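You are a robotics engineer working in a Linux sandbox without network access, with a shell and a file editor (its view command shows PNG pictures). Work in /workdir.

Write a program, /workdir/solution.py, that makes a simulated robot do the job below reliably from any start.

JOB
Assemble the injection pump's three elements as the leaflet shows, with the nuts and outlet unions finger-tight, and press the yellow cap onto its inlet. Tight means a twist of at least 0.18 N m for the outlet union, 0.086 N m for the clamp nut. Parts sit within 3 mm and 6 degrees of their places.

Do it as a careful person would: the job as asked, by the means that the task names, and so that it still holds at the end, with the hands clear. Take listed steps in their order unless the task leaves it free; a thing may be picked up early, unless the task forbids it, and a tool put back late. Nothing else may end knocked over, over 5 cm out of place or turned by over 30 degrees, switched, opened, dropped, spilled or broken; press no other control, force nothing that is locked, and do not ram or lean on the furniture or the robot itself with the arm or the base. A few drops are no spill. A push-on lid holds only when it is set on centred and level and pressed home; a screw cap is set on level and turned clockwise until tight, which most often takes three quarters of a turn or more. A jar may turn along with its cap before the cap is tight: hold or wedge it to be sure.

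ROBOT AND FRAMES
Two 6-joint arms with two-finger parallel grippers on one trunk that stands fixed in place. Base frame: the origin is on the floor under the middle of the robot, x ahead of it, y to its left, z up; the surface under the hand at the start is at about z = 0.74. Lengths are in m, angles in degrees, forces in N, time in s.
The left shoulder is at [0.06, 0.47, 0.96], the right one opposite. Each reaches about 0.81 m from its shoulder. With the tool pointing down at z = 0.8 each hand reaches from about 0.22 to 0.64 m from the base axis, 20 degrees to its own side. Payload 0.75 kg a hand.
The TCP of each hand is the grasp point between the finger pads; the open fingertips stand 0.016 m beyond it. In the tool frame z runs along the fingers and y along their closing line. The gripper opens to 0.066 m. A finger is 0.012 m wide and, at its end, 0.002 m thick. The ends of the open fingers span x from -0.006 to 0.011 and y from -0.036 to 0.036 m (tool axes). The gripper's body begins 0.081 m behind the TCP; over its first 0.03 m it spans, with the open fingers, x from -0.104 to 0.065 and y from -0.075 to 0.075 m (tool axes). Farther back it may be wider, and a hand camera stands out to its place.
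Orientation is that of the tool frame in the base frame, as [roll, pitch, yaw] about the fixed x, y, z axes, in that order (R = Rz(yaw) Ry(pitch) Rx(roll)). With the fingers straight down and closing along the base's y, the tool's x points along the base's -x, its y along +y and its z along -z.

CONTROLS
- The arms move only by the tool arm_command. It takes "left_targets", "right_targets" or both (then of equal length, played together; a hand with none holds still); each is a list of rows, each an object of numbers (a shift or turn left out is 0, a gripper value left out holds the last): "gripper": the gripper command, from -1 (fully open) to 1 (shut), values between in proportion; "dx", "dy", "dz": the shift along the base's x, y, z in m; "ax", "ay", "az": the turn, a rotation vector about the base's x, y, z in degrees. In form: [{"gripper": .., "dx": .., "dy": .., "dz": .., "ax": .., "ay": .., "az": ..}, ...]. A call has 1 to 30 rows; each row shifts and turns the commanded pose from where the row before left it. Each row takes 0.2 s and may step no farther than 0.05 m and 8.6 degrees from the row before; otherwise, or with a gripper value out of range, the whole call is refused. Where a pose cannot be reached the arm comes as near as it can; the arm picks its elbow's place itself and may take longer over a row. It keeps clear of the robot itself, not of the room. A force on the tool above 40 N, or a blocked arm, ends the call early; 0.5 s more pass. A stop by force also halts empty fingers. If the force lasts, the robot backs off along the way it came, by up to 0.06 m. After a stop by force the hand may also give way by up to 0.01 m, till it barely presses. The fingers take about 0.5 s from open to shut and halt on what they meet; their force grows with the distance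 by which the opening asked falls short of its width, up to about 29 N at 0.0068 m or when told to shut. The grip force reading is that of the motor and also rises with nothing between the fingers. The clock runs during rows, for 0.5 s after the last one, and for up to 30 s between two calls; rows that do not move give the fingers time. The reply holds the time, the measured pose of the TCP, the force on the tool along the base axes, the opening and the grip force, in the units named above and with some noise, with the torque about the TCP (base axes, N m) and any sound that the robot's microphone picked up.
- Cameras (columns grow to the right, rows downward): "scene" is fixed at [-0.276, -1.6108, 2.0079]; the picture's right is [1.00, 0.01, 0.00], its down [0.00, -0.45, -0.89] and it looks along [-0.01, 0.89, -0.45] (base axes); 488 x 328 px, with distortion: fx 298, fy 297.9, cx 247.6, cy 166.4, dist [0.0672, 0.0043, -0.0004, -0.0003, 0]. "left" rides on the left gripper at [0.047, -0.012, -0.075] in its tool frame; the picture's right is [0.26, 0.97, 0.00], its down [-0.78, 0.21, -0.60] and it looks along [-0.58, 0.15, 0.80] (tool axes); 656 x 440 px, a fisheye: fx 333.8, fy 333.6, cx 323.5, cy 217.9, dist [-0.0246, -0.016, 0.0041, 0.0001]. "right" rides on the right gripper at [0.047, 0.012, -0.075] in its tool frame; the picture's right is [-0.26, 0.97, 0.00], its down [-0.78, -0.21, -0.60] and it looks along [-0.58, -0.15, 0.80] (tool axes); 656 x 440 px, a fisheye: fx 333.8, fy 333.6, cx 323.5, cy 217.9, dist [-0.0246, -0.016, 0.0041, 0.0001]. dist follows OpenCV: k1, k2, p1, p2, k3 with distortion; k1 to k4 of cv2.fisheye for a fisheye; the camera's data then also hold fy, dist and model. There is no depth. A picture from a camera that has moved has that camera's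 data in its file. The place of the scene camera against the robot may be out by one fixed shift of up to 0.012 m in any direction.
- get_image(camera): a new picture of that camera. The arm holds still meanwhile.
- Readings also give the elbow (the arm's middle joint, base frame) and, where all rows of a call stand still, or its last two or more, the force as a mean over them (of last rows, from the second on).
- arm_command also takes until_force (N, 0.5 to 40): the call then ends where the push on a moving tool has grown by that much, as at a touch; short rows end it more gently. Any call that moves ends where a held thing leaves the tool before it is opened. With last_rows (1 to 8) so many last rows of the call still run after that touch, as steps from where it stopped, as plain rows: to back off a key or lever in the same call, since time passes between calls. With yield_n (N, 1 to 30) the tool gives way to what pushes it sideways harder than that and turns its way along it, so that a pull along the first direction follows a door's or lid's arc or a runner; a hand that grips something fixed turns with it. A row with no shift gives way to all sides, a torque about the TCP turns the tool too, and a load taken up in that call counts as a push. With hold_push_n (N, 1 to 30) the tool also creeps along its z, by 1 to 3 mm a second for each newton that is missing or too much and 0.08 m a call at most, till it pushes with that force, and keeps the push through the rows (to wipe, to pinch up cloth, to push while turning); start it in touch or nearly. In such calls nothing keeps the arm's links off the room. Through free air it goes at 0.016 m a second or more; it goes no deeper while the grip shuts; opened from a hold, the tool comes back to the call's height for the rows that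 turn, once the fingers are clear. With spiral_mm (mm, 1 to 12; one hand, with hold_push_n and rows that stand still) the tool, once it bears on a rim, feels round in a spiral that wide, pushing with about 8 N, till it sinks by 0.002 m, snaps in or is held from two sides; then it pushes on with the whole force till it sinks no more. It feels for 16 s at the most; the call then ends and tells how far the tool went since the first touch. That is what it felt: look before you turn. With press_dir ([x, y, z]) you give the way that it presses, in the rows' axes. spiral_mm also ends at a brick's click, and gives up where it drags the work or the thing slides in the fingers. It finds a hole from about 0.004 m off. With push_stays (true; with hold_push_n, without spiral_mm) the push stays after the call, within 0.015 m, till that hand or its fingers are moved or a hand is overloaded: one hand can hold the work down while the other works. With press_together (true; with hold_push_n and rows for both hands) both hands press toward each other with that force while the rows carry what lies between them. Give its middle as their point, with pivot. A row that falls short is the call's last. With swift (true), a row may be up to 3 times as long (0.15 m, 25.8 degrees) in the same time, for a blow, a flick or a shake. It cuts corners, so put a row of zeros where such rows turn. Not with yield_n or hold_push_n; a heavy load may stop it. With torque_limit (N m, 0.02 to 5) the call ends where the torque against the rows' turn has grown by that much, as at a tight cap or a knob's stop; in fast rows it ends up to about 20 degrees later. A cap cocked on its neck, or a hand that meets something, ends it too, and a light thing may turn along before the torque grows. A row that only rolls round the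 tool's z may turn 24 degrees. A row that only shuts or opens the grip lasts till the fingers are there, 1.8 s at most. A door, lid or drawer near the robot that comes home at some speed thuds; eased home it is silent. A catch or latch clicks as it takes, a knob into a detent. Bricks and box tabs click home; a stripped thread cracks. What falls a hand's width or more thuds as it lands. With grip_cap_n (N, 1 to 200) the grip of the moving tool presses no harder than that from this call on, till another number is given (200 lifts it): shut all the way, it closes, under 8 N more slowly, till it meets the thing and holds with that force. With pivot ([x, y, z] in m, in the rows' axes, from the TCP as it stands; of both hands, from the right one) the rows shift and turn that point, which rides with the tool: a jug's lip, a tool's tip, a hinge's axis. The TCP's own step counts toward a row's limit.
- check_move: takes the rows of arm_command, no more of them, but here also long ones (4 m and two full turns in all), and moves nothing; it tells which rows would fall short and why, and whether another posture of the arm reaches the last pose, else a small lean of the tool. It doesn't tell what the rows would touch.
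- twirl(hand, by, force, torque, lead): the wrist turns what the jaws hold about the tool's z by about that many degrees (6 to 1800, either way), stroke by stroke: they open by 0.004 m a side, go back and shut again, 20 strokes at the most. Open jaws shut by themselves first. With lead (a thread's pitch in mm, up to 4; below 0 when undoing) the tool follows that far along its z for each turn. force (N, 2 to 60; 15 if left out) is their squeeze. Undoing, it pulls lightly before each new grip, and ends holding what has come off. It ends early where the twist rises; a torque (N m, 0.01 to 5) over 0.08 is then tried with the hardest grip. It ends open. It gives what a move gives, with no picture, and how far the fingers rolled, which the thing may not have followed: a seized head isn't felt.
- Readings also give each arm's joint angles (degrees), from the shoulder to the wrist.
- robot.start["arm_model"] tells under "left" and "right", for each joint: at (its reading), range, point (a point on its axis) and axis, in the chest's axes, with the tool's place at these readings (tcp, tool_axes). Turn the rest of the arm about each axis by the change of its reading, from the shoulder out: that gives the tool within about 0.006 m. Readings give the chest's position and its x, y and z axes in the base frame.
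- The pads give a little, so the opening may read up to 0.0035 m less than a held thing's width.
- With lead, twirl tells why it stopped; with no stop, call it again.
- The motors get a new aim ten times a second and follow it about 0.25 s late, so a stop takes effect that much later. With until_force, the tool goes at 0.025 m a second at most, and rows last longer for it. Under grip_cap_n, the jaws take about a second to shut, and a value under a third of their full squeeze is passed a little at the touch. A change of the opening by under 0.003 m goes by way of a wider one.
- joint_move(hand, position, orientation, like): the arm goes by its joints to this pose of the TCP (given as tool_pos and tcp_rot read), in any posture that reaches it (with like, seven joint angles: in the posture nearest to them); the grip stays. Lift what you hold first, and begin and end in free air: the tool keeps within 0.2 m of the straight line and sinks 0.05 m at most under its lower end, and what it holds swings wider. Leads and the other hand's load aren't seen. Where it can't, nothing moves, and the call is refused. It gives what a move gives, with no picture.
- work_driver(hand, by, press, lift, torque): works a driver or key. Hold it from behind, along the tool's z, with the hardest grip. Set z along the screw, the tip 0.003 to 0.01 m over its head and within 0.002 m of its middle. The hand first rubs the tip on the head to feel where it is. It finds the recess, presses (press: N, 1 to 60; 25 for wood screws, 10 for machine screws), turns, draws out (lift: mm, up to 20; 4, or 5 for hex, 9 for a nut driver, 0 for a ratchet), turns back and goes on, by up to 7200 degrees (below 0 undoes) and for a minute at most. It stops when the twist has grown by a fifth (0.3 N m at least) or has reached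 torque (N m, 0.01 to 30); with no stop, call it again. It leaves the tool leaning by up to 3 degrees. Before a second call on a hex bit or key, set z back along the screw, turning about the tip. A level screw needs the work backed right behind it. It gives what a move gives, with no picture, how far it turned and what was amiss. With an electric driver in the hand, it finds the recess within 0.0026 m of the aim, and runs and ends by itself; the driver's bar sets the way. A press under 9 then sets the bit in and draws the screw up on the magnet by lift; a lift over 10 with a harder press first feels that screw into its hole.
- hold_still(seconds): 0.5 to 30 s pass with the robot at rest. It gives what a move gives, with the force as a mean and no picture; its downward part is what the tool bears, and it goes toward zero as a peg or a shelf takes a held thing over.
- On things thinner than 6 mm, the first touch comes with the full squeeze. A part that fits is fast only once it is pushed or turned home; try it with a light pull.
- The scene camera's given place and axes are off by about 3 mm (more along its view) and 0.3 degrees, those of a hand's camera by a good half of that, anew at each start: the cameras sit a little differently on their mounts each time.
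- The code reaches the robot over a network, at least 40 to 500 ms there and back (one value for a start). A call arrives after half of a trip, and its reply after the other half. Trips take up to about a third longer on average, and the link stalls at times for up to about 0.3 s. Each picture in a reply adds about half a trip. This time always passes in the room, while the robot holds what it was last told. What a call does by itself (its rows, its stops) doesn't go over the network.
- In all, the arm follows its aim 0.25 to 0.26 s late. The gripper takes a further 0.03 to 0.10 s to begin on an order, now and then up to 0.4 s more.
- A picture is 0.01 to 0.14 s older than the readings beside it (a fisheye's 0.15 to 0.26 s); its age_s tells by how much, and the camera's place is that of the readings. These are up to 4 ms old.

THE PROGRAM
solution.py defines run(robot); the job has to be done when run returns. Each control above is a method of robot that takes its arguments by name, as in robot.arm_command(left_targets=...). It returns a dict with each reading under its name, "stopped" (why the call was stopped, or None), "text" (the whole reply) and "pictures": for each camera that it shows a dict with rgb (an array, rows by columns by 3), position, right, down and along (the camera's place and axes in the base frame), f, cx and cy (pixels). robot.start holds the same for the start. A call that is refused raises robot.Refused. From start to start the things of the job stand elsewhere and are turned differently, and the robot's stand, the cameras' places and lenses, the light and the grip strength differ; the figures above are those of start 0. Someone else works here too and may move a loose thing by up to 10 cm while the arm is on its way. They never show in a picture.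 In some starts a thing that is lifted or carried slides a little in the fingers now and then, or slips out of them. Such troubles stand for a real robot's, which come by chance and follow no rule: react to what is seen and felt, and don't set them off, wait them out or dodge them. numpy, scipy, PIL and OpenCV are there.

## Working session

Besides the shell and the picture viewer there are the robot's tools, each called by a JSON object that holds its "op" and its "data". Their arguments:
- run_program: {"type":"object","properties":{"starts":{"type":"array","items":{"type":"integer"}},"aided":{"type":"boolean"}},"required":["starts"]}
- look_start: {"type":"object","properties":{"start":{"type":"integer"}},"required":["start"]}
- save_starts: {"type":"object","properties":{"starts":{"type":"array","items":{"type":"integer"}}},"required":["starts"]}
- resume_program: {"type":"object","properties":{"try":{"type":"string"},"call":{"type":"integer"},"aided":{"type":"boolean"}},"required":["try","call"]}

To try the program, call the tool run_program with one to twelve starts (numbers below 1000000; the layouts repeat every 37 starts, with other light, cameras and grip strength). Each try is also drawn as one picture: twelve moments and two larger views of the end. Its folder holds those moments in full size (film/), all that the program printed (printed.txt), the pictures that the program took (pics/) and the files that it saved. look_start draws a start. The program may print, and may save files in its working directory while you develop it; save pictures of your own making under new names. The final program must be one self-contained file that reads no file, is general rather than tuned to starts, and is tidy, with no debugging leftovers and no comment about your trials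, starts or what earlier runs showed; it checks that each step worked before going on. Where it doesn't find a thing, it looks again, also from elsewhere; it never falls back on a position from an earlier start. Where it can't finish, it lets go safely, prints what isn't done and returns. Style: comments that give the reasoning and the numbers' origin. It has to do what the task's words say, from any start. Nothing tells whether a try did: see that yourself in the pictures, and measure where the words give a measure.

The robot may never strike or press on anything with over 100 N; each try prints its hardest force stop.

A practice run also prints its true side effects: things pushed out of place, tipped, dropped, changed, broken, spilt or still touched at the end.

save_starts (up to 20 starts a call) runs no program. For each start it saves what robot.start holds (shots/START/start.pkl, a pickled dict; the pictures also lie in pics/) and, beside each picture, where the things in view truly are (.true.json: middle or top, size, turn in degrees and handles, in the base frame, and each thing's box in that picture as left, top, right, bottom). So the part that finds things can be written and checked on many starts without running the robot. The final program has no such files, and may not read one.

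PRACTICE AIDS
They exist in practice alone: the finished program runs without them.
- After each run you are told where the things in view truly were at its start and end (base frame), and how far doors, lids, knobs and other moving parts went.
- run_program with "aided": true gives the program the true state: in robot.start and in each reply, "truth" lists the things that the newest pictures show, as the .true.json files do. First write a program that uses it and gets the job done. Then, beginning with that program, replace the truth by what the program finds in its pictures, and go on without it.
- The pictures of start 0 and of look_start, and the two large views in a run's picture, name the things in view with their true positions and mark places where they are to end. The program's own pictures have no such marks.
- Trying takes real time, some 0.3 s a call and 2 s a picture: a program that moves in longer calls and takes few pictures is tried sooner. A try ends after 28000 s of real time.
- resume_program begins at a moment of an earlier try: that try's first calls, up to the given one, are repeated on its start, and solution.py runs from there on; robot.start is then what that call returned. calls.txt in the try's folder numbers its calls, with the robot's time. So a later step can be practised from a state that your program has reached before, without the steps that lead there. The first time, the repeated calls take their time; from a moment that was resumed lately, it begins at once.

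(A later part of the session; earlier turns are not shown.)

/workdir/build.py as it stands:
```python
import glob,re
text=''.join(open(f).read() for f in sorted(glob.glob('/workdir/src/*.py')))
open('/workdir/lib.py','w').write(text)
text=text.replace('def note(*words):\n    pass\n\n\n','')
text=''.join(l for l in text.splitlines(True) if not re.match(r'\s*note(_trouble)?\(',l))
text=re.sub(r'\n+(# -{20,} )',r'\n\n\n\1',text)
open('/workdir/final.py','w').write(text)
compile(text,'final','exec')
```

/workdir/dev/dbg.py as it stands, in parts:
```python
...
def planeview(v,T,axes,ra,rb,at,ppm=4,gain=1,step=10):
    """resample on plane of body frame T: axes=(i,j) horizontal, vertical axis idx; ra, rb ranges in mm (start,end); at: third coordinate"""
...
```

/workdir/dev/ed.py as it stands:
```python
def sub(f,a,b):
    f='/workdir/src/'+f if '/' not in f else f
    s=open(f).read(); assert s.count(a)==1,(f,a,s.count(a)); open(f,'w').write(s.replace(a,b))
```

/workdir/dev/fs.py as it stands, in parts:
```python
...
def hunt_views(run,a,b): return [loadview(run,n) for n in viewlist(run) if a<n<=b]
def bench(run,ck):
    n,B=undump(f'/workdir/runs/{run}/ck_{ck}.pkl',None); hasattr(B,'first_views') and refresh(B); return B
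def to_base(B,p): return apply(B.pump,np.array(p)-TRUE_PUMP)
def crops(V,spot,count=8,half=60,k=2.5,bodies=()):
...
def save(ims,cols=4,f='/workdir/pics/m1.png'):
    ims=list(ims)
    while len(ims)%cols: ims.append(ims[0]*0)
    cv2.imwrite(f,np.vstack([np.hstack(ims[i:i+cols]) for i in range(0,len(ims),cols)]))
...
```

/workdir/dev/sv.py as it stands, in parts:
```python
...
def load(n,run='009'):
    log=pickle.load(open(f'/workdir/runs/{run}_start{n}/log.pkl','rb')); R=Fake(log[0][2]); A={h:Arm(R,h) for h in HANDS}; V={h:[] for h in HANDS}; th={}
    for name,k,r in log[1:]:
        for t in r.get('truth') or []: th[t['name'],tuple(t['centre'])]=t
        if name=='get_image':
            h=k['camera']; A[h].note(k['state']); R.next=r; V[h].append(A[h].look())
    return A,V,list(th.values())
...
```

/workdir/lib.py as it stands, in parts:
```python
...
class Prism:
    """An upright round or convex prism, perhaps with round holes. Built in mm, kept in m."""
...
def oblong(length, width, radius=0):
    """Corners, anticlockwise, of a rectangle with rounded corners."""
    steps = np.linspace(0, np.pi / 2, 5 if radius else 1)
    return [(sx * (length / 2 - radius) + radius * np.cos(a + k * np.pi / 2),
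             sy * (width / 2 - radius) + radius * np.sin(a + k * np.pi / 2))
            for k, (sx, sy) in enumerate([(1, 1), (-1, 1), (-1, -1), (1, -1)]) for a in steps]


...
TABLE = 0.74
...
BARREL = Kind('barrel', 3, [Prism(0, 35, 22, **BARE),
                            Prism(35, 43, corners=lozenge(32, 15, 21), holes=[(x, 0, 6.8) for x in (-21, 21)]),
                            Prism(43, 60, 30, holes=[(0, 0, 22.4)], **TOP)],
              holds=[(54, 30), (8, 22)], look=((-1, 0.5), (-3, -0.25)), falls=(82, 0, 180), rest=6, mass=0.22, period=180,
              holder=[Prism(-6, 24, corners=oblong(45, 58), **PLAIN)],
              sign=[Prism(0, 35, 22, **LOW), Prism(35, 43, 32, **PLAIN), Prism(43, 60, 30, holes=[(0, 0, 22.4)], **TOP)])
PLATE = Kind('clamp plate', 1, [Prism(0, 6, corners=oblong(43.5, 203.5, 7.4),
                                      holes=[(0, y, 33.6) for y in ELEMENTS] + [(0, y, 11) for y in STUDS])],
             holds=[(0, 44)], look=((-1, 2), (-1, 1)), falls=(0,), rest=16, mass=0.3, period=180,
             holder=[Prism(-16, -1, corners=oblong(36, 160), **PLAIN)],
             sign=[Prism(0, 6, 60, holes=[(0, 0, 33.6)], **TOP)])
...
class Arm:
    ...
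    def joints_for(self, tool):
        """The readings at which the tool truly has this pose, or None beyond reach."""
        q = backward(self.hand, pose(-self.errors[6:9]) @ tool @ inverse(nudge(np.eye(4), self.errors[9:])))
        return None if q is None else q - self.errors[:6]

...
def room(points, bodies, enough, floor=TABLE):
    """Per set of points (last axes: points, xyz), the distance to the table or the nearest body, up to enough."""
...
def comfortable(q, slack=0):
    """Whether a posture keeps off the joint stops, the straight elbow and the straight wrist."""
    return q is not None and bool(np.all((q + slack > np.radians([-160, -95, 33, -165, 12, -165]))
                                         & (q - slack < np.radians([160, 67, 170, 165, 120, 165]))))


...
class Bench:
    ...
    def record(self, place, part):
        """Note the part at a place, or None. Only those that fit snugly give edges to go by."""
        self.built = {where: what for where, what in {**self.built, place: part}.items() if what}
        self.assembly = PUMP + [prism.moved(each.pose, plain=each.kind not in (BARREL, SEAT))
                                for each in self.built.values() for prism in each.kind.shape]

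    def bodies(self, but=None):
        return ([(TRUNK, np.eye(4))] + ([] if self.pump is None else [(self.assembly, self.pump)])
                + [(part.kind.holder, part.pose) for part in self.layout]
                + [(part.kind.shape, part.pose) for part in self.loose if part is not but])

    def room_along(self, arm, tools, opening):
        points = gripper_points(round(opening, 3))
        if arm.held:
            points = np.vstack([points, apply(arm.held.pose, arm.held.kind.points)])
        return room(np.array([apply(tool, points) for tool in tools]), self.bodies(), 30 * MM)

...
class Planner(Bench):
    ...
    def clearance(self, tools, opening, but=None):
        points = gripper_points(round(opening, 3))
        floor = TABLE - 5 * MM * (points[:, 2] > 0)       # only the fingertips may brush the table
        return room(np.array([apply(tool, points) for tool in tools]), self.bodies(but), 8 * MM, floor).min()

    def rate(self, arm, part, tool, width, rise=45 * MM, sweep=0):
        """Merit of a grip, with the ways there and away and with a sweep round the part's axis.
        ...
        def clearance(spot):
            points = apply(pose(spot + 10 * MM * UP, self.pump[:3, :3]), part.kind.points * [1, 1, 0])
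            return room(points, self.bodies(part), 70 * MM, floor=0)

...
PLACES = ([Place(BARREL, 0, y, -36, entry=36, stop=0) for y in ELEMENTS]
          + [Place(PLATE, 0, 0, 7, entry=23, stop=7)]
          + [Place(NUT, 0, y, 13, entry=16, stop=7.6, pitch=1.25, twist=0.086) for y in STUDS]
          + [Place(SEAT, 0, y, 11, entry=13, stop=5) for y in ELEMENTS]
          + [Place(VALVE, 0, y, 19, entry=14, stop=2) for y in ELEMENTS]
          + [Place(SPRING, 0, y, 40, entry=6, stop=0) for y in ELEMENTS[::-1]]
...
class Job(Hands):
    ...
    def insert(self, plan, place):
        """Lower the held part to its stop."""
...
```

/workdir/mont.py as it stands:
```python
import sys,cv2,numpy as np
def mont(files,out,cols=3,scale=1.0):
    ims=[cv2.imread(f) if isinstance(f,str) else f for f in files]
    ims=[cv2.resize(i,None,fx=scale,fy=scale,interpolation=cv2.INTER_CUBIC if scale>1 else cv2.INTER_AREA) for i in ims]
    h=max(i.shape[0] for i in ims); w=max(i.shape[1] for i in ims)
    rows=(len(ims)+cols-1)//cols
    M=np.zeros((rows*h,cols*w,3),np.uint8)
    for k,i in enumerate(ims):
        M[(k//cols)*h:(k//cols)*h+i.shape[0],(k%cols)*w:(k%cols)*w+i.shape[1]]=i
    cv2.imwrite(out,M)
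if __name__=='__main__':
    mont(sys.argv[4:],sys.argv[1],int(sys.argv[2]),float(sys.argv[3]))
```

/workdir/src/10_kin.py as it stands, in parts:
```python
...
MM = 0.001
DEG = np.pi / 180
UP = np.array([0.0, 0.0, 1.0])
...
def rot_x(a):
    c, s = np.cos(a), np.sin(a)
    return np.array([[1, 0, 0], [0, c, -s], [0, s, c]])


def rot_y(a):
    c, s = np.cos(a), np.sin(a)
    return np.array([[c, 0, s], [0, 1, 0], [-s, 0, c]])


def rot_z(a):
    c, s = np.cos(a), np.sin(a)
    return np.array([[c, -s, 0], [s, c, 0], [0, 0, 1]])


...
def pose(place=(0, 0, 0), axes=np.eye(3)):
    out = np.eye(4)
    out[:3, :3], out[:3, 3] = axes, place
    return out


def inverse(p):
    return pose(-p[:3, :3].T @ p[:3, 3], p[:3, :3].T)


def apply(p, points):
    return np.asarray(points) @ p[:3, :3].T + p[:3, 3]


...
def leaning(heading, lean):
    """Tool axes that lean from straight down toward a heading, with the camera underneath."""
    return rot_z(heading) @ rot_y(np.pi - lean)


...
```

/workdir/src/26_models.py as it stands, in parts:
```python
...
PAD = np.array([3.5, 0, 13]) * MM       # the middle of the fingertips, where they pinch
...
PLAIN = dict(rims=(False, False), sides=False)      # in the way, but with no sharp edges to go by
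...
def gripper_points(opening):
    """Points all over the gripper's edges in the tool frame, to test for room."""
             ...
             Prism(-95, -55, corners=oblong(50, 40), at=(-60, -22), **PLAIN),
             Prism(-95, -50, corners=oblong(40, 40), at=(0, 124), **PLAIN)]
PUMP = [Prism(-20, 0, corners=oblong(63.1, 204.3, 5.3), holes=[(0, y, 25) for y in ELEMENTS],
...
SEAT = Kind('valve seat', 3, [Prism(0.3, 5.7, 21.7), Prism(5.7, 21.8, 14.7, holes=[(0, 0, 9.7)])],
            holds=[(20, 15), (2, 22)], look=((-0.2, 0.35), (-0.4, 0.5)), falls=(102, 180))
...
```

View /workdir/pics/m1.png

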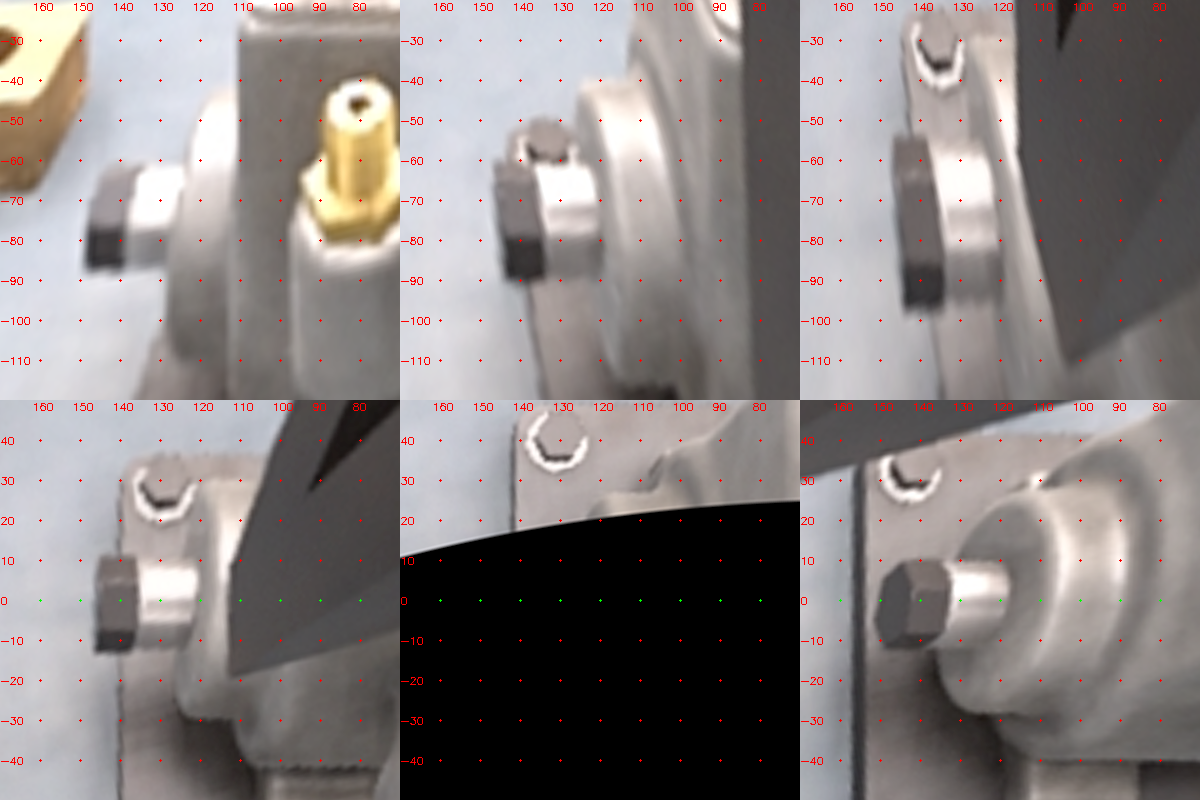

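```bash
cd /workdir; python3 - <<'E'
import sys; sys.path.insert(0,'dev')
from ed import sub
sub('26_models.py','''             Prism(-95, -50, corners=oblong(40, 40), at=(0, 124), **PLAIN)]''','''             Prism(-100, -50, corners=oblong(50, 18), at=(0, 113), **PLAIN),
             Prism(-86, -64, corners=oblong(22, 24), at=(0, 134), **PLAIN)]''')
E
python3 build.py; cat > dev/t79.py <<'E'
import sys; sys.path[:0]=['/workdir','/workdir/dev']
from fs import *
import glob
for run in ('043_start51','043_start52'):
    B=bench(run,'p07'); B.record(PLACES[0],B.built[PLACES[0]]); arm=B.arms['left']; part=[p for p in B.loose if p.kind is SEAT][0]; print(run,apply(inverse(B.pump),part.middle)*1000)
    for roll in (0,-15,15):
      print('roll %3d    '%roll,*['%9d'%h for h in range(-35,-71,-5)])
      for lean in range(40,66,5):
        row=[]
        for h in range(-35,-71,-5):
            tool=pose(part.pose[:3,3]+20*MM*UP,leaning(h*DEG,lean*DEG)@rot_z(roll*DEG))@pose(-PAD+[0,0.021,0]); q=arm.joints_for(tool)
            pts=gripper_points(0.066); r=room(apply(tool,pts)[:,None],B.bodies(part),0.02,0)
            row.append('%3d '%(B.clearance([tool],66*MM,part)/MM)+('  -  ' if q is None else '%2d/%2d'%(q[1]/DEG,q[2]/DEG)))
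            if h==-55: w=pts[r.argmin()]*1000,apply(inverse(B.pump)@tool,pts[r.argmin()])*1000
        print('%12d'%lean,*row,w[0].round(),w[1].round())
E
python3 dev/t79.py; python3 - <<'E'
import pickle
s=pickle.load(open('/workdir/shots/0/start.pkl','rb'))
print(s['arm_model']['left'])
E
```

```text
043_start51 [ 127.84   89.77 -112.5 ]
roll   0           -35       -40       -45       -50       -55       -60       -65       -70
          40  -7 71/32  -3 74/27  -1 79/16   5   -     7   -     8   -     8   -     8   -   [  9. -75. -78.] [ 47. 110. -37.]
          45  -9 67/42  -5 69/39  -1 71/34   3 75/26   6   -     6   -     6   -     6   -   [ 66.   9. -72.] [ 93. 193. -87.]
          50 -11 65/49  -6 67/46  -2 69/42  -2 72/36  -2 76/27  -2   -    -2   -    -1   -   [ 66.   9. -72.] [ 92. 193. -97.]
          55 -10 64/54  -6 66/52 -10 67/48  -8 70/43  -6 73/35  -6 80/23  -3   -    -6   -   [ 66.  11. -82.] [  89.  201. -100.]
          60 -11 64/58  -9 66/56 -14 67/52 -14 70/47 -12 73/40 -12 78/30 -11   -    -7   -   [ 66.  11. -82.] [  89.  201. -110.]
          65 -11 65/61  -9 66/58 -12 68/54 -14 70/50 -14 73/43 -13 77/34 -13   -   -13   -   [  63.   23. -102.] [  89.  221. -109.]
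roll -15           -35       -40       -45       -50       -55       -60       -65       -70
          40  -3 70/35  -3 72/31   0 75/24   6   -     6   -     8   -     8   -     8   -   [ 22. -75. -78.] [ 46. 107. -36.]
          45  -9 67/45  -3 68/41   0 70/37   0 74/30   0   -     0   -     2   -     2   -   [ 66.  28. -72.] [ 89. 199. -95.]
          50  -8 65/51  -5 66/48  -3 68/44  -6 71/38 -10 75/30  -7   -    -5   -    -3   -   [ 66.  28. -72.] [  89.  199. -105.]
          55 -10 64/56  -8 66/53  -5 67/49 -12 70/44 -12 73/37 -12 79/25 -11   -    -5   -   [ 66.  28. -85.] [  83.  208. -107.]
          60 -13 64/59  -6 66/56  -7 67/53 -11 70/48 -12 73/41 -14 77/31 -14   -   -14   -   [  66.   28. -105.] [  74.  221. -108.]
          65 -12 65/61 -10 66/59 -10 68/55 -10 70/50 -10 73/44 -13 78/34 -13   -   -11   -   [ 44.  28. -96.] [  89.  209. -104.]
roll  15           -35       -40       -45       -50       -55       -60       -65       -70
          40  -5 73/28  -4 76/22   1   -     3   -     6   -     8   -     8   -     8   -   [ -22.  -75. -103.] [ 42. 110.  -8.]
          45  -8 68/40  -4 70/37  -2 72/32   2 77/22   6   -     8   -     6   -     6   -   [-16. -75. -78.] [ 46. 107. -36.]
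          50 -10 66/48  -6 67/45  -1 69/41   0 72/35   2 77/25   0   -     0   -    -2   -   [ 66.  -3. -72.] [ 97. 192. -91.]
          55 -11 64/53  -5 66/51  -3 68/47  -3 70/42  -3 74/34  -5 80/21  -5   -    -4   -   [ 66.  -3. -72.] [  97.  192. -100.]
          60 -11 64/57  -8 65/55  -7 67/51  -7 69/46  -6 72/40  -7 77/30 -10   -    -9   -   [ 66.   0. -88.] [  91.  205. -100.]
          65 -13 65/60 -11 66/58 -10 67/54 -12 70/49 -13 72/43 -13 77/34 -14   -   -14   -   [ 66.  -6. -92.] [  85.  205. -110.]
043_start52 [ 106.96   75.46 -112.02]
roll   0           -35       -40       -45       -50       -55       -60       -65       -70
          40 -18 69/38 -18 70/34 -16 73/29 -12 78/19  -8   -    -3   -     0   -     2   -   [  9. -75. -78.] [ 26.  95. -37.]
          45 -22 65/47 -21 67/44 -16 68/40 -12 71/35  -6 75/26  -5   -     0   -     2   -   [ -3. -75. -78.] [ 28.  92. -34.]
          50 -25 64/53 -21 65/51 -16 66/47 -11 69/43  -7 72/36  -4 77/26  -1   -     2   -   [ -3. -75. -78.] [ 25.  97. -39.]
          55 -26 63/58 -21 64/56 -16 65/52 -11 67/48  -8 70/42  -4 74/34  -4 82/19  -4   -   [-16. -75. -78.] [ 26.  95. -35.]
          60 -26 63/61 -20 64/59 -17 65/56 -12 67/52  -9 70/47 -11 73/39 -10 79/28 -10   -   [ 66.  28. -85.] [  78.  198. -108.]
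          65 -25 64/64 -21 65/62 -17 66/59  -9 68/55  -8 70/49 -14 74/42 -14 79/31 -13   -   [  9. -75. -78.] [ 13. 113. -70.]
roll -15           -35       -40       -45       -50       -55       -60       -65       -70
          40 -10 67/41 -11 69/38 -11 71/33 -11 75/26 -10   -    -5   -     0   -     3   -   [ 22. -75. -78.] [ 25.  92. -36.]
          45 -17 65/49 -16 66/46 -15 68/43 -15 70/37  -8 74/30  -4   -     0   -    -1   -   [ 11. -75. -84.] [ 26.  96. -29.]
          50 -23 63/55 -20 64/52 -19 66/49 -11 68/45  -7 71/38  -2 76/29  -2   -    -2   -   [  9. -75. -78.] [ 26.  96. -38.]
          55 -25 63/59 -23 64/57 -16 65/54 -10 67/49  -5 70/44  -7 74/36 -10 80/22 -12   -   [ -3. -75. -78.] [ 29.  97. -34.]
          60 -26 63/62 -21 64/60 -15 65/57  -9 67/53  -6 70/47  -6 73/40 -13 79/29 -14   -   [ 20. -68. -79.] [ 18. 112. -60.]
          65 -28 64/64 -20 65/62 -13 66/59 -10 68/55 -10 70/50 -10 74/43 -10 79/32 -14   -   [ 20. -68. -79.] [ 16. 115. -67.]
roll  15           -35       -40       -45       -50       -55       -60       -65       -70
          40 -21 70/34 -20 72/31 -16 75/25 -10   -    -8   -    -6   -    -4   -     0   -   [ -3. -75. -78.] [ 26.  96. -38.]
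          45 -25 66/45 -20 67/42 -15 69/38 -12 72/32 -11 77/23  -7   -    -3   -     3   -   [-22. -75. -84.] [ 23.  91. -27.]
          50 -25 64/52 -19 65/49 -17 67/46 -15 69/41 -12 72/35  -4 77/24   0   -     4   -   [-22. -75. -78.] [ 22.  92. -36.]
          55 -25 63/57 -22 64/55 -19 65/52 -15 67/47  -7 70/42  -4 74/34   0 82/17   1   -   [-22. -75. -78.] [ 19.  96. -42.]
          60 -26 63/61 -24 64/59 -19 65/56 -11 67/52  -6 69/46  -4 73/39  -6 78/27  -8   -   [ -3. -75. -78.] [ 15. 111. -64.]
          65 -30 63/63 -24 64/61 -16 66/58 -10 67/54 -11 70/49 -11 73/42 -10 78/32 -13   -   [ 66.  28. -85.] [  94.  201. -105.]
{'at': [42.18, 13.3, 0.0, 80.51, -0.03, 87.18, 41.97], 'range': [[-175.0, 175.0], [-104.0, 70.0], [0.0, 0.0], [2.0, 178.0], [-175.0, 175.0], [-105.0, 126.0], [-175.0, 175.0]], 'point': [[0.06, 0.47, -0.048], [0.06, 0.47, 0.0], [0.06, 0.47, 0.0], [0.1541, 0.3847, 0.2783], [0.302, 0.2507, 0.265], [0.3759, 0.1837, 0.2583], [0.3746, 0.185, 0.1536]], 'axis': [[0.0, 0.0, -1.0], [0.6715, 0.741, 0.0], [0.0, 0.0, 0.0], [0.6715, 0.741, 0.0], [-0.7394, 0.67, 0.0664], [0.6715, 0.741, 0.0005], [0.0124, -0.012, 0.9999]], 'slides': [False, False, False, False, False, False, False], 'tcp': [0.3735, 0.1861, 0.0586], 'tool_axes': [[-0.9999, 0.0028, 0.0117], [0.0029, 0.9999, 0.0119], [-0.0116, 0.012, -0.9999]]}
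```

```bash
cd /workdir; cat > dev/t79.py <<'E'
import sys; sys.path[:0]=['/workdir','/workdir/dev']
from fs import *
import glob
for run in ('043_start51','043_start52'):
    B=bench(run,'p07'); B.record(PLACES[0],B.built[PLACES[0]]); arm=B.arms['left']; part=[p for p in B.loose if p.kind is SEAT][0]; print(run,apply(inverse(B.pump),part.middle)*1000)
    pts=gripper_points(0.066)
    for name,at in (('beside',[0,-11,18]),('bore',[0,0,21])):
      print(name)
      for roll in range(-180,180,15):
        res=[]
        for lean in range(35,76,5):
          for h in range(-25,-76,-5):
            for s in (-1,1):
              tool=pose(part.pose[:3,3]+np.array(at)*MM,leaning(h*DEG,lean*DEG)@rot_z(roll*DEG))@pose(-np.array([3.7,s*33.5,16.5])*MM); q=arm.joints_for(tool)
              if q is None or q[1]>69*DEG or q[2]<30*DEG: continue
              r=room(apply(tool,pts)[:,None],B.bodies(part),0.02); res.append((r.min()*1000,lean,h,s,(pts[r.argmin()]*1000).round(),(apply(inverse(B.pump)@tool,pts[r.argmin()])*1000).round()))
        b=max(res,key=lambda r:r[0])
        if b[0]>-8: print('   roll',roll,'%.0f'%b[0],*b[1:])
E
python3 dev/t79.py
```

```text
043_start51 [ 127.84   89.77 -112.5 ]
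beside
   roll -165 -6 50 -35 1 [ -3.  75. -78.] [ 37.  95. -58.]
   roll -150 -7 55 -35 1 [  9.  75. -78.] [ 35.  97. -64.]
   roll -135 -7 50 -35 1 [ 22.  75. -78.] [ 36.  92. -57.]
   roll -120 2 55 -40 1 [  66.   28. -105.] [34. 90. -6.]
   roll -105 -3 50 -30 1 [  66.   28. -105.] [ 30.  67. -11.]
   roll -90 -6 65 -50 1 [ 66.  28. -72.] [ 30.  98. -63.]
   roll -45 -8 70 -60 1 [ 66. -16. -72.] [ 16. 114. -84.]
   roll -30 -5 40 -30 -1 [ 9. 35. 15.] [ 130.  143. -129.]
   roll -15 -3 50 -40 -1 [ 22. -75. -78.] [ 40.  94. -50.]
   roll 0 -4 50 -40 -1 [ 11. -75. -84.] [ 38. 100. -46.]
   roll 15 -3 55 -40 -1 [ -22.  -75. -103.] [ 29. 101. -25.]
   roll 30 -2 60 -45 -1 [-22. -75. -78.] [ 36. 102. -57.]
   roll 45 -1 65 -45 -1 [-22. -75. -97.] [ 18. 121. -68.]
   roll 60 -6 60 -40 -1 [-22. -75. -97.] [ 16. 116. -69.]
   roll 120 -7 65 -60 -1 [-97.   8. -92.] [-18. 115. -72.]
   roll 135 -7 55 -55 -1 [-22.  48. -98.] [25. 94. -7.]
   roll 150 -5 40 -35 1 [ -1. -35.  15.] [ 135.  143. -129.]
   roll 165 -5 40 -25 1 [ -22.   68. -103.] [ 30.  80. -24.]
bore
   roll -180 4 45 -40 1 [ -3.  75. -78.] [ 46. 104. -40.]
   roll -165 -0 45 -35 1 [ -3.  75. -78.] [ 41. 104. -48.]
   roll -150 -3 50 -35 1 [ 22.  75. -78.] [ 40.  96. -45.]
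   roll -135 2 50 -40 1 [-125.   20.  -97.] [ 85. 256. -92.]
   roll -120 10 50 -40 1 [  66.   28. -105.] [41. 95.  3.]
   roll -105 2 65 -50 1 [ 66.  28. -72.] [ 37. 106. -46.]
   roll -90 2 60 -50 1 [ 66.  28. -72.] [ 33. 106. -53.]
   roll -75 -4 60 -55 1 [ 66. -28. -85.] [ 27. 100. -14.]
   roll -60 0 60 -60 1 [ 66. -28. -72.] [ 22. 104. -39.]
   roll -45 -4 55 -60 1 [ 66. -16. -72.] [ 21. 118. -59.]
   roll -30 -2 35 -25 -1 [ 66. -28. -85.] [ 22. 110. -52.]
   roll -15 0 45 -40 -1 [ 66.  28. -72.] [ 66. 198. -94.]
   roll 0 1 50 -40 -1 [ 66.  28. -72.] [ 85. 206. -93.]
   roll 15 2 50 -40 -1 [ -3. -75. -78.] [ 43. 106. -45.]
   roll 30 2 55 -45 -1 [ 66. -28. -72.] [ 81. 187. -94.]
   roll 45 5 55 -45 -1 [-22. -75. -97.] [ 24. 126. -47.]
   roll 60 3 50 -40 -1 [-22. -75. -97.] [ 22. 122. -47.]
   roll 75 -6 50 -35 -1 [-99. -25. -92.] [23. 45. -6.]
   roll 105 -5 60 -60 -1 [-114.   18.  -92.] [-24.  99. -31.]
   roll 120 -2 55 -60 -1 [-86. -25. -92.] [  2. 144. -71.]
   roll 135 -2 50 -60 -1 [-91.  -5. -92.] [ -4. 144. -68.]
   roll 150 -1 35 -30 1 [-99.  25. -92.] [-14. 121. -67.]
   roll 165 -0 35 -25 1 [-86.  25. -92.] [ -1. 133. -64.]
043_start52 [ 106.96   75.46 -112.02]
beside
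   roll 30 -7 65 -50 -1 [-22. -75. -78.] [ 15.  97. -64.]
   roll 45 -8 60 -50 -1 [-27. -60. -58.] [ 35.  86. -65.]
   roll 105 -8 75 -60 -1 [-68.  -8. -92.] [-11. 114. -71.]
   roll 120 -7 60 -65 -1 [-73. -25. -92.] [ -4. 132. -77.]
bore
   roll -180 -8 50 -45 1 [ 11.  75. -84.] [ 26.  96. -32.]
   roll -135 -6 50 -45 1 [ 11.  75. -84.] [ 16. 115. -56.]
   roll -120 -4 70 -55 1 [-114.   25. -138.] [ 97. 269. -97.]
   roll -105 -5 75 -55 1 [ 66.  28. -85.] [  5. 116. -55.]
   roll -60 -6 65 -65 1 [ 66.  -3. -72.] [  7. 116. -64.]
   roll -45 -8 55 -65 1 [ 20. -50. -66.] [ 26.  81. -16.]
   roll -30 -5 45 -45 -1 [ 22. -75. -78.] [ 30.  87. -32.]
   roll -15 -3 55 -50 -1 [ 22. -75. -78.] [ 20. 108. -53.]
   roll 0 -6 50 -45 -1 [ -3. -75. -78.] [ 29.  93. -36.]
   roll 15 -5 60 -50 -1 [ -3. -75. -78.] [ 20. 111. -58.]
   roll 30 -4 55 -50 -1 [ -3. -75. -78.] [ 21. 115. -60.]
   roll 45 -2 65 -55 -1 [ 66. -28. -85.] [ 82. 192. -95.]
   roll 60 -5 60 -55 -1 [-73. -25. -92.] [15. 97. -8.]
   roll 75 -2 70 -60 -1 [-97.   8. -92.] [-8. 99. -2.]
   roll 90 -4 75 -60 -1 [-99.  25. -92.] [-27. 100. -17.]
   roll 105 -3 65 -65 -1 [-73. -25. -92.] [ -7. 135. -67.]
   roll 120 -1 55 -65 -1 [-73. -25. -92.] [ -3. 141. -65.]
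   roll 135 -7 35 -40 1 [ -1. -35.  15.] [ 102.  137. -130.]
   roll 150 -8 35 -40 1 [ -22.   68. -102.] [24. 88. -8.]
```

```bash
cd /workdir; cat > dev/t79.py <<'E'
import sys; sys.path[:0]=['/workdir','/workdir/dev']
from fs import *
import glob
B=bench('043_start52','p07'); B.record(PLACES[0],B.built[PLACES[0]]); arm=B.arms['left']; part=[p for p in B.loose if p.kind is SEAT][0]
print('grip feasibility (merit of best pick), rows x, cols y',*range(60,200,10))
for x in range(85,160,10):
    row=[]
    for y in range(60,200,10):
        part.pose=pose(apply(B.pump,[x*MM,y*MM,0])*(1-UP)+TABLE*UP)
        row.append(max(B.rate(arm,part,pose(part.pose[:3,3]+20*MM*UP,leaning(h*DEG,lean*DEG))@pose(-PAD),15*MM) for h in range(-70,-10,10) for lean in range(30,65,5)))
    print(x,np.round(row))
for xy in ((128,90),(107,75),(90,65)):
  for tilt,side in ((0,0),(20,0),(0,-20),(0,20),(20,-20),(20,20)):
    res=[]
    for lean in range(35,66,5):
        for h in range(-20,-70,-5):
            cl=[]
            for dy in (-24,20):
                foot=apply(B.pump,[xy[0]*MM,(xy[1]+dy)*MM,0])*(1-UP)+(TABLE+13*MM)*UP
                tool=pose(foot,rot_z(h*DEG)@rot_x(side*DEG)@rot_y(-tilt*DEG))@pose(52*MM*UP,leaning(0,(lean-tilt)*DEG))@pose(-PAD); q=arm.joints_for(tool)
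                cl.append(B.room_along(arm,[tool],14*MM)[0]*1000 if comfortable(q) else -99)
            res.append((round(min(cl)),lean,h))
    print(xy,tilt,side,sorted(res)[-3:])
E
python3 dev/t79.py
```

```text
grip feasibility (merit of best pick), rows x, cols y 60 70 80 90 100 110 120 130 140 150 160 170 180 190
85 [-22. -17. -12.  -7.  -2.   2.   4.   4.   7.   6.   1.  -3.  -8. -11.]
95 [-29. -29.  -8.  -4.  -4.   5.   6.   7.   7.   5.   1.  -3.  -4.  -5.]
105 [-34. -31. -24. -14.  -9.  -3.   4.   6.   7.   6.   3.   2.  -0.  -1.]
115 [-inf -33. -21. -14.  -9.  -4.   1.   5.   7.   7.   6.   6.   4.   2.]
125 [-inf -inf -27. -23. -15. -10.  -4.   4.   6.   7.   8.   8.   8.   6.]
135 [-inf -inf -inf -inf -13.  -8.  -5.   1.   4.   7.   7.   7.   7.   7.]
145 [-inf -inf -inf -inf -inf -inf -inf -14.   3.   4.   6.   6.   7.   7.]
155 [-inf -inf -inf -inf -inf -inf -inf -inf -inf -15.   3.   4.   4.   6.]
(128, 90) 0 0 [(-8, 50, -45), (-8, 50, -40), (-8, 50, -35)]
(128, 90) 20 0 [(-3, 40, -40), (1, 60, -60), (2, 65, -60)]
(128, 90) 0 -20 [(0, 55, -30), (0, 60, -35), (8, 50, -30)]
(128, 90) 0 20 [(-21, 65, -65), (-20, 40, -65), (-19, 50, -65)]
(128, 90) 20 -20 [(5, 45, -30), (7, 40, -25), (7, 45, -35)]
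(128, 90) 20 20 [(-13, 55, -65), (-11, 60, -65), (-7, 65, -65)]
(107, 75) 0 0 [(-9, 50, -55), (-9, 50, -50), (-9, 50, -45)]
(107, 75) 20 0 [(-4, 55, -65), (-2, 60, -65), (-1, 65, -65)]
(107, 75) 0 -20 [(-6, 55, -35), (-4, 55, -40), (-2, 50, -35)]
(107, 75) 0 20 [(-18, 60, -65), (-15, 35, -65), (-15, 35, -60)]
(107, 75) 20 -20 [(-1, 50, -45), (-1, 50, -40), (1, 40, -35)]
(107, 75) 20 20 [(-16, 45, -65), (-16, 55, -65), (-14, 65, -65)]
(90, 65) 0 0 [(-12, 45, -50), (-10, 50, -55), (-9, 50, -60)]
(90, 65) 20 0 [(-8, 45, -65), (-8, 55, -65), (-7, 50, -65)]
(90, 65) 0 -20 [(-10, 60, -40), (-9, 65, -50), (-8, 50, -40)]
(90, 65) 0 20 [(-21, 35, -60), (-21, 35, -55), (-21, 35, -50)]
(90, 65) 20 -20 [(-3, 45, -45), (-3, 50, -50), (-3, 60, -55)]
(90, 65) 20 20 [(-25, 50, -65), (-25, 55, -65), (-24, 35, -65)]
```

```bash
cd /workdir; cat > dev/t79.py <<'E'
import sys; sys.path[:0]=['/workdir','/workdir/dev']
from fs import *
import glob
for ck in ('survey','p07'):
  B=bench('043_start52',ck); B.record(PLACES[0],B.built.get(PLACES[0])); arm=B.arms['left']; B.loose=[p for p in B.loose if p.kind is not SEAT and p.kind is not BARREL]
  pts=gripper_points(0.014)
  for xy in ((128,90),(107,75),(90,65)):
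    res=[]
    for tilt in (0,15,30,45,60):
      for side in (0,-15,-30,-45):
        for lean in range(20,66,10):
          for h in range(-15,-70,-10):
            cl=[]; R=rot_z(h*DEG)@rot_x(side*DEG)@rot_y(-tilt*DEG); over=np.arcsin(R[1,2])/DEG
            for dy in (-22,20):
                foot=apply(B.pump,[xy[0]*MM,(xy[1]+dy)*MM,0])*(1-UP)+(TABLE+13*MM)*UP
                tool=pose(foot,R)@pose(52*MM*UP,leaning(0,(lean-tilt)*DEG))@pose(-PAD); q=arm.joints_for(tool)
                if not comfortable(q): break
                r=room(apply(tool,pts)[:,None],B.bodies(),0.03); cl.append((r.min()*1000,(pts[r.argmin()]*1000).round().tolist()))
            else: res.append((round(min(cl)[0]),tilt,side,lean,h,round(over),min(cl)[1]))
    for lim in (15,25,35,50): print(ck,xy,lim,sorted(r for r in res if r[5]<=lim)[-2:])
E
python3 dev/t79.py
```

```text
survey (128, 90) 15 [(-5, 0, -15, 60, -35, 12, [22.0, -75.0, -78.0]), (-4, 0, -15, 50, -25, 14, [66.0, -28.0, -72.0])]
survey (128, 90) 25 [(1, 15, -15, 40, -25, 20, [47.0, -28.0, -72.0]), (2, 30, -15, 40, -25, 24, [22.0, -48.0, -78.0])]
survey (128, 90) 35 [(10, 0, -30, 50, -25, 27, [66.0, -17.0, -79.0]), (13, 30, -30, 30, -15, 33, [66.0, -28.0, -72.0])]
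survey (128, 90) 50 [(13, 30, -30, 30, -15, 33, [66.0, -28.0, -72.0]), (16, 30, -30, 40, -25, 37, [20.0, -68.0, -79.0])]
survey (107, 75) 15 [(-5, 0, -15, 50, -35, 12, [47.0, -28.0, -72.0]), (-2, 15, 0, 60, -65, 14, [-16.0, -75.0, -78.0])]
survey (107, 75) 25 [(-1, 15, -15, 40, -35, 21, [35.0, -28.0, -72.0]), (-1, 15, -15, 50, -45, 21, [22.0, -75.0, -78.0])]
survey (107, 75) 35 [(4, 30, -15, 60, -55, 33, [66.0, -28.0, -72.0]), (8, 15, -30, 40, -25, 33, [22.0, -48.0, -78.0])]
survey (107, 75) 50 [(8, 15, -30, 40, -25, 33, [22.0, -48.0, -78.0]), (10, 30, -45, 30, -15, 46, [66.0, 9.0, -72.0])]
survey (90, 65) 15 [(-8, 15, 0, 50, -65, 14, [22.0, -75.0, -78.0]), (-6, 0, -15, 50, -45, 11, [35.0, -28.0, -72.0])]
survey (90, 65) 25 [(-6, 15, -15, 60, -55, 21, [22.0, -75.0, -78.0]), (-3, 0, -30, 50, -35, 24, [22.0, -48.0, -78.0])]
survey (90, 65) 35 [(-2, 15, -30, 40, -25, 33, [20.0, -24.0, -66.0]), (-2, 15, -30, 50, -35, 33, [18.0, -34.0, -58.0])]
survey (90, 65) 50 [(2, 30, -30, 50, -45, 41, [18.0, -32.0, -33.0]), (7, 15, -45, 30, -15, 47, [66.0, 28.0, -72.0])]
p07 (128, 90) 15 [(-5, 0, -15, 60, -35, 12, [22.0, -75.0, -78.0]), (-4, 0, -15, 50, -25, 14, [66.0, -28.0, -72.0])]
p07 (128, 90) 25 [(0, 15, -15, 50, -35, 21, [18.0, -62.0, -78.0]), (1, 15, -15, 40, -25, 20, [47.0, -28.0, -72.0])]
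p07 (128, 90) 35 [(10, 0, -30, 50, -25, 27, [66.0, -17.0, -79.0]), (13, 30, -30, 30, -15, 33, [66.0, -28.0, -72.0])]
p07 (128, 90) 50 [(11, 30, -30, 50, -35, 40, [22.0, -75.0, -78.0]), (13, 30, -30, 30, -15, 33, [66.0, -28.0, -72.0])]
p07 (107, 75) 15 [(-5, 0, -15, 50, -35, 12, [47.0, -28.0, -72.0]), (-2, 15, 0, 60, -65, 14, [-16.0, -75.0, -78.0])]
p07 (107, 75) 25 [(-2, 15, 0, 60, -65, 14, [-16.0, -75.0, -78.0]), (-1, 15, -15, 40, -35, 21, [35.0, -28.0, -72.0])]
p07 (107, 75) 35 [(3, 30, 0, 60, -65, 27, [-22.0, -75.0, -78.0]), (8, 15, -30, 40, -25, 33, [22.0, -48.0, -78.0])]
p07 (107, 75) 50 [(8, 15, -30, 40, -25, 33, [22.0, -48.0, -78.0]), (10, 30, -45, 30, -15, 46, [66.0, 9.0, -72.0])]
p07 (90, 65) 15 [(-8, 15, 0, 50, -65, 14, [22.0, -75.0, -78.0]), (-6, 0, -15, 50, -45, 11, [35.0, -28.0, -72.0])]
p07 (90, 65) 25 [(-6, 15, -15, 60, -55, 21, [22.0, -75.0, -78.0]), (-3, 0, -30, 50, -35, 24, [22.0, -48.0, -78.0])]
p07 (90, 65) 35 [(-3, 30, -15, 50, -55, 33, [-3.0, -75.0, -78.0]), (-2, 15, -30, 50, -35, 33, [22.0, -75.0, -78.0])]
p07 (90, 65) 50 [(1, 30, -45, 40, -25, 50, [66.0, 9.0, -72.0]), (7, 15, -45, 30, -15, 47, [66.0, 28.0, -72.0])]
```

```bash
cd /workdir; grep -l "slipped out" runs/0[34]*/notes.txt | while read f; do echo "== $f"; grep -B5 "TROUBLE.*slipped out" $f | grep -v "hone" | cut -c1-250 | tail -6; done
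```

```text
== runs/040_start13/notes.txt
250 inspect [-0.1 -0.5 0.5 -0.6 0.3 -0.1] 0.49 310 T[-0.3 1.3 1.0] y-53 t82 z-135
255 closed 29.70 [-0.3 0.8 0.0 0.2 0.1 -0.2]
256 TROUBLE lib.Trouble: the barrel slipped out ['mount', 'attempt', 'bring', 'fetch', 'glide', 'follow', 'follow', 'play', 'order', 'check_hold']
== runs/040_start16/notes.txt
--
247 inspect [0.1 0.1 -0.2 0.0 0.0 0.0] 0.68 222 T[-0.7 0.2 -0.9] y-90 t0 z-117
250 closed 28.90 [-0.4 0.2 1.5 -0.1 -0.3 -0.2]
253 in hand [1.6 -1.5 1.0 -1.4 -1.5 1.1] 0.64 357 T[-0.8 0.3 -0.9] y-89 t2 z-81
254 !! arm_command thud stopped in row 25 (left hand): the held thing left the tool; the commanded pose is now the measured one []
254 TROUBLE lib.Trouble: the barrel slipped out ['mount', 'attempt', 'insert', 'insert', 'carry', 'travel', 'follow', 'follow', 'play', 'order', 'check_hold']
== runs/040_start38/notes.txt
248 fetch right outlet union 9.86 40.00 39.41 0.0264 0.0216
251 inspect [0.8 -0.2 -0.1 0.1 0.0 0.0] 0.71 272 T[-1.5 0.7 0.0] y-83 t0 z-123
255 closed 25.30 [-0.8 0.1 0.1 0.4 0.6 0.1]
256 TROUBLE lib.Trouble: the outlet union slipped out ['mount', 'attempt', 'bring', 'fetch', 'glide', 'follow', 'follow', 'play', 'order', 'check_hold']
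== runs/040_start40/notes.txt
83 closed 29.80 [-0.1 0.8 0.9 0.2 -0.3 -0.2]
84 !! arm_command None stopped in row 14 (left hand): the held thing left the tool; the commanded pose is now the measured one []
84 TROUBLE lib.Trouble: the barrel slipped out ['mount', 'attempt', 'bring', 'fetch', 'glide', 'follow', 'follow', 'play', 'order', 'check_hold']
== runs/042_start13/notes.txt
107 TROUBLE lib.Trouble: the barrel slipped out ['mount', 'attempt', 'bring', 'fetch', 'glide', 'follow', 'follow', 'play', 'order', 'check_hold']
--
296 inspect [-0.4 -0.4 1.8 0.0 -0.1 0.0] 0.59 712 T[-0.5 0.1 -1.0] y-90 t0 z-107
300 closed 43.80 [0.7 -0.8 0.8 -0.3 0.1 0.3]
301 !! arm_command None stopped in row 15 (right hand): the held thing left the tool; the commanded pose is now the measured one []
301 TROUBLE lib.Trouble: the clamp plate slipped out ['mount', 'attempt', 'bring', 'fetch', 'glide', 'follow', 'follow', 'play', 'order', 'check_hold']
== runs/042_start38/notes.txt
143 !! arm_command None stopped in row 16 (left hand): the held thing left the tool; the commanded pose is now the measured one []
143 TROUBLE lib.Trouble: the barrel slipped out ['mount', 'attempt', 'insert', 'insert', 'carry', 'travel', 'follow', 'follow', 'play', 'order', 'check_hold']
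--
771 closed 25.10 [0.5 -0.3 1.2 -0.6 0.5 0.3]
772 !! arm_command None stopped in row 17 (left hand): the held thing left the tool; the commanded pose is now the measured one []
772 TROUBLE lib.Trouble: the outlet union slipped out ['mount', 'attempt', 'bring', 'fetch', 'glide', 'follow', 'follow', 'play', 'order', 'check_hold']
== runs/042_start6/notes.txt
81 closed 25.30 [0.2 -0.4 0.8 0.5 0.2 0.2]
84 in hand [-0.4 0.2 -0.3 0.3 0.2 -0.4] 0.58 412 T[-1.5 1.4 -0.8] y-84 t0 z-85
84 carried [578.3 559.6 514.0 464.7 436.3 430.1 439.5 -254.8 -264.0 -249.3 -165.2 -79.8 3.2 28.4 778.5 785.3 800.2 804.7 799.4 789.3 785.0]
85 !! arm_command None stopped in row 19 (right hand): the held thing left the tool; the commanded pose is now the measured one []
85 TROUBLE lib.Trouble: the outlet union slipped out ['mount', 'attempt', 'insert', 'insert', 'carry', 'travel', 'follow', 'follow', 'play', 'order', 'check_hold']
== runs/043_start53/notes.txt
171 closed 43.80 [0.0 -0.7 0.8 -0.5 0.1 0.0]
174 in hand [-0.2 -0.2 2.1 0.0 -0.3 0.5] 0.55 846 T[0.7 0.9 -1.1] y-89 t1 z-74
174 carried [644.2 649.1 652.5 634.7 584.3 563.4 558.0 -280.3 -272.9 -205.5 -121.3 -8.0 25.6 32.2 794.8 815.3 880.7 928.5 956.9 943.5 923.3]
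175 !! arm_command None stopped in row 10 (right hand): the held thing left the tool; the commanded pose is now the measured one []
175 TROUBLE <run_path>.Trouble: the clamp plate slipped out ['mount', 'attempt', 'insert', 'insert', 'carry', 'travel', 'follow', 'follow', 'play', 'order', 'check_hold']
```

```bash
cd /workdir; ls runs/043_start53/ck_t*; cat > dev/t78.py <<'E'
import sys; sys.path[:0]=['/workdir','/workdir/dev']
from fs import *
import glob
run='043_start53'; cks=sorted(int(f.split('trouble')[1][:-4]) for f in glob.glob(f'/workdir/runs/{run}/ck_trouble*')); B=bench(run,'trouble%d'%cks[1]); V=hunt_views(run,cks[0],cks[1])
p=to_base(B,[0.67,-0.275,0.745]); save(crops(V,p,count=2,half=170,k=2),2)
E
python3 dev/t78.py
```

```text
runs/043_start53/ck_trouble175.pkl
runs/043_start53/ck_trouble191.pkl
runs/043_start53/ck_trouble193.pkl
runs/043_start53/ck_trouble195.pkl
```

View /workdir/pics/m1.png

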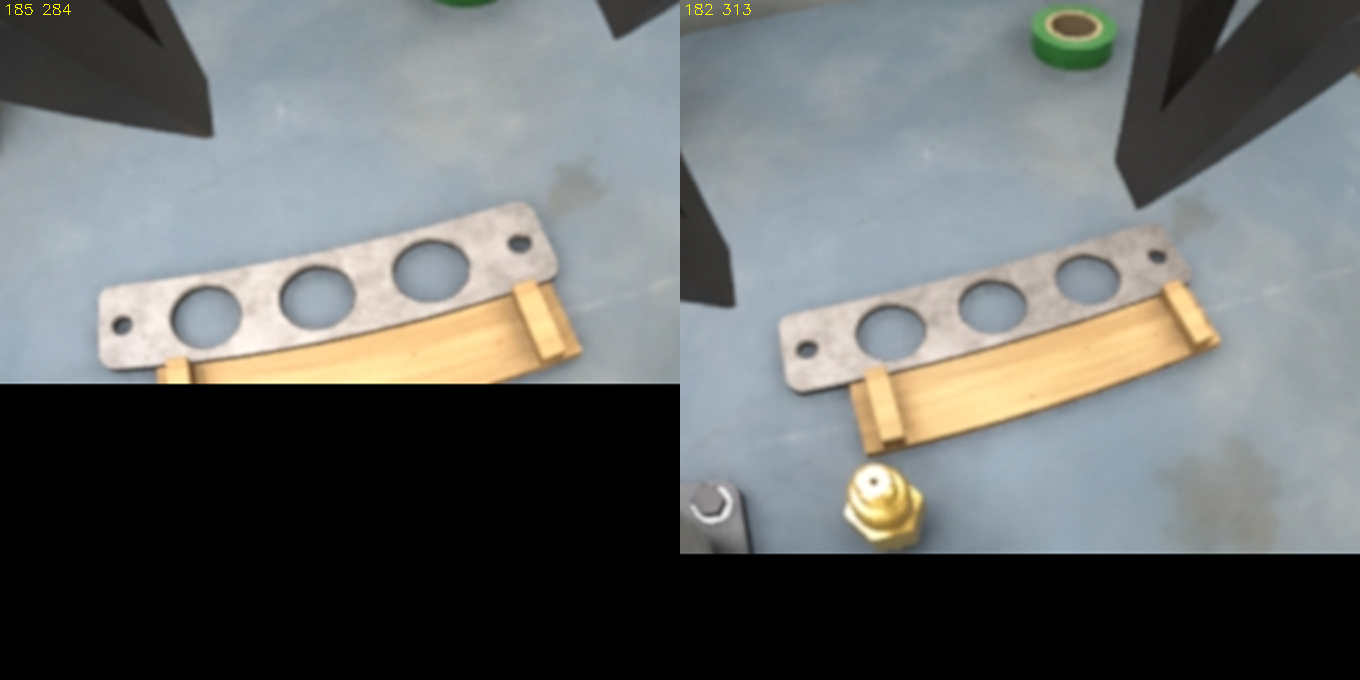

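```bash
cd /workdir; grep -A22 "TROUBLE.*plate slipped" runs/042_start13/notes.txt | cut -c1-170; grep -l "DROP clamp plate" runs/*/notes.txt | while read f; do echo == $f; grep -A12 "DROP clamp plate" $f | grep "DROP\|cand.*plate\|found\|TROUBLE" | cut -c1-170; done;  cat > dev/t78.py <<'E'
import sys; sys.path[:0]=['/workdir','/workdir/dev']
from fs import *
from dbg import planeview
import glob
run='043_start53'; cks=sorted(int(f.split('trouble')[1][:-4]) for f in glob.glob(f'/workdir/runs/{run}/ck_trouble*')); B=bench(run,'trouble%d'%cks[1]); V=hunt_views(run,cks[0],cks[1])
P=[p for p in B.layout if p.kind is PLATE][0].pose; v=[v for v in V if v.n==182][0]
save([planeview(v,P,(1,0),(110,-110),(40,-40),z,ppm=5) for z in (0,-12)],1)
E
python3 dev/t78.py
```

```text
301 TROUBLE lib.Trouble: the clamp plate slipped out ['mount', 'attempt', 'bring', 'fetch', 'glide', 'follow', 'follow', 'play', 'order', 'check_hold']
301 == ck trouble301 call 301 t 739.70 wall 963
317   candidate clamp plate 0.96 0.00 [655.1 -277.9 760.6] 0.14 T[-1.0 -0.2 0.4] y-88 t0 z-107
317 found clamp plate 0.96 [655.1 -277.9 760.6]
317   candidate clamp plate 0.57 0.12 [657.0 -327.9 760.4] 0.14 T[-2.7 49.8 0.6] y-88 t0 z-107
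317   candidate clamp plate 0.36 0.31 [653.4 -227.9 760.3] 0.15 T[0.4 -50.2 0.7] y-88 t0 z-107
317   candidate clamp plate 0.33 0.17 [662.6 -278.1 744.4] 0.09 T[-8.6 0.0 16.6] y-88 t0 z-107
317 plan 0.81
317 fetch right clamp plate 0.81 51.41 90.26 0.14 0.0116
320 inspect [-0.2 0.5 1.0 0.1 -0.1 0.0] 0.55 703 T[-0.8 -0.7 -0.6] y-88 t0 z-107
321 hone [1.1 0.5 -0.9 0.3 0.1 -0.3]
322 hone [0.4 0.3 -0.4 0.5 0.0 0.0]
324 closed 43.60 [-0.7 -0.1 0.3 -0.6 0.1 0.0]
327 in hand [0.3 -0.1 0.8 0.1 0.3 0.2] 0.67 833 T[-0.9 -0.3 -1.0] y-88 t1 z-72
327 carried [653.7 658.3 660.5 642.1 591.7 570.9 565.7 -279.7 -272.3 -204.8 -120.7 -7.7 25.9 32.5 797.5 818.2 883.5 930.8 959.0 945.4 924.9]
331 in hand [0.0 -0.1 0.0 -0.1 0.1 0.0] 0.71 835 T[0.3 0.6 -0.8] y-90 t1 z29
335 pump [-0.3 -0.1 0.0 0.0 0.1 0.0] 0.56 803
335 watched [0.1 0.3 0.1 0.0 -0.3 0.2] 0.83 420
335 hone [-0.9 2.4 1.0 1.1 0.6 -0.4]
336 hone [-1.0 0.2 5.4 0.9 0.0 -0.3]
337 hone [-0.9 -0.4 0.5 0.3 0.4 -0.3]
338 hone [-0.1 -0.3 -2.2 0.1 -0.1 -0.1]
340   at 13.00 [-0.4 -0.3 13.5 -0.3 -0.3]
== runs/039_start4/notes.txt
383 DROP clamp plate [651.1 -197.0 897.5]
383 TROUBLE lib.Trouble: practice drop ['mount', 'attempt', 'insert', 'insert', 'travel', 'follow']
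459 TROUBLE lib.Trouble: no clamp plate was found ['mount', 'attempt', 'bring']
535 TROUBLE lib.Trouble: no clamp plate was found ['mount', 'attempt', 'bring']
611 TROUBLE lib.Trouble: no clamp plate was found ['mount', 'attempt', 'bring']
```

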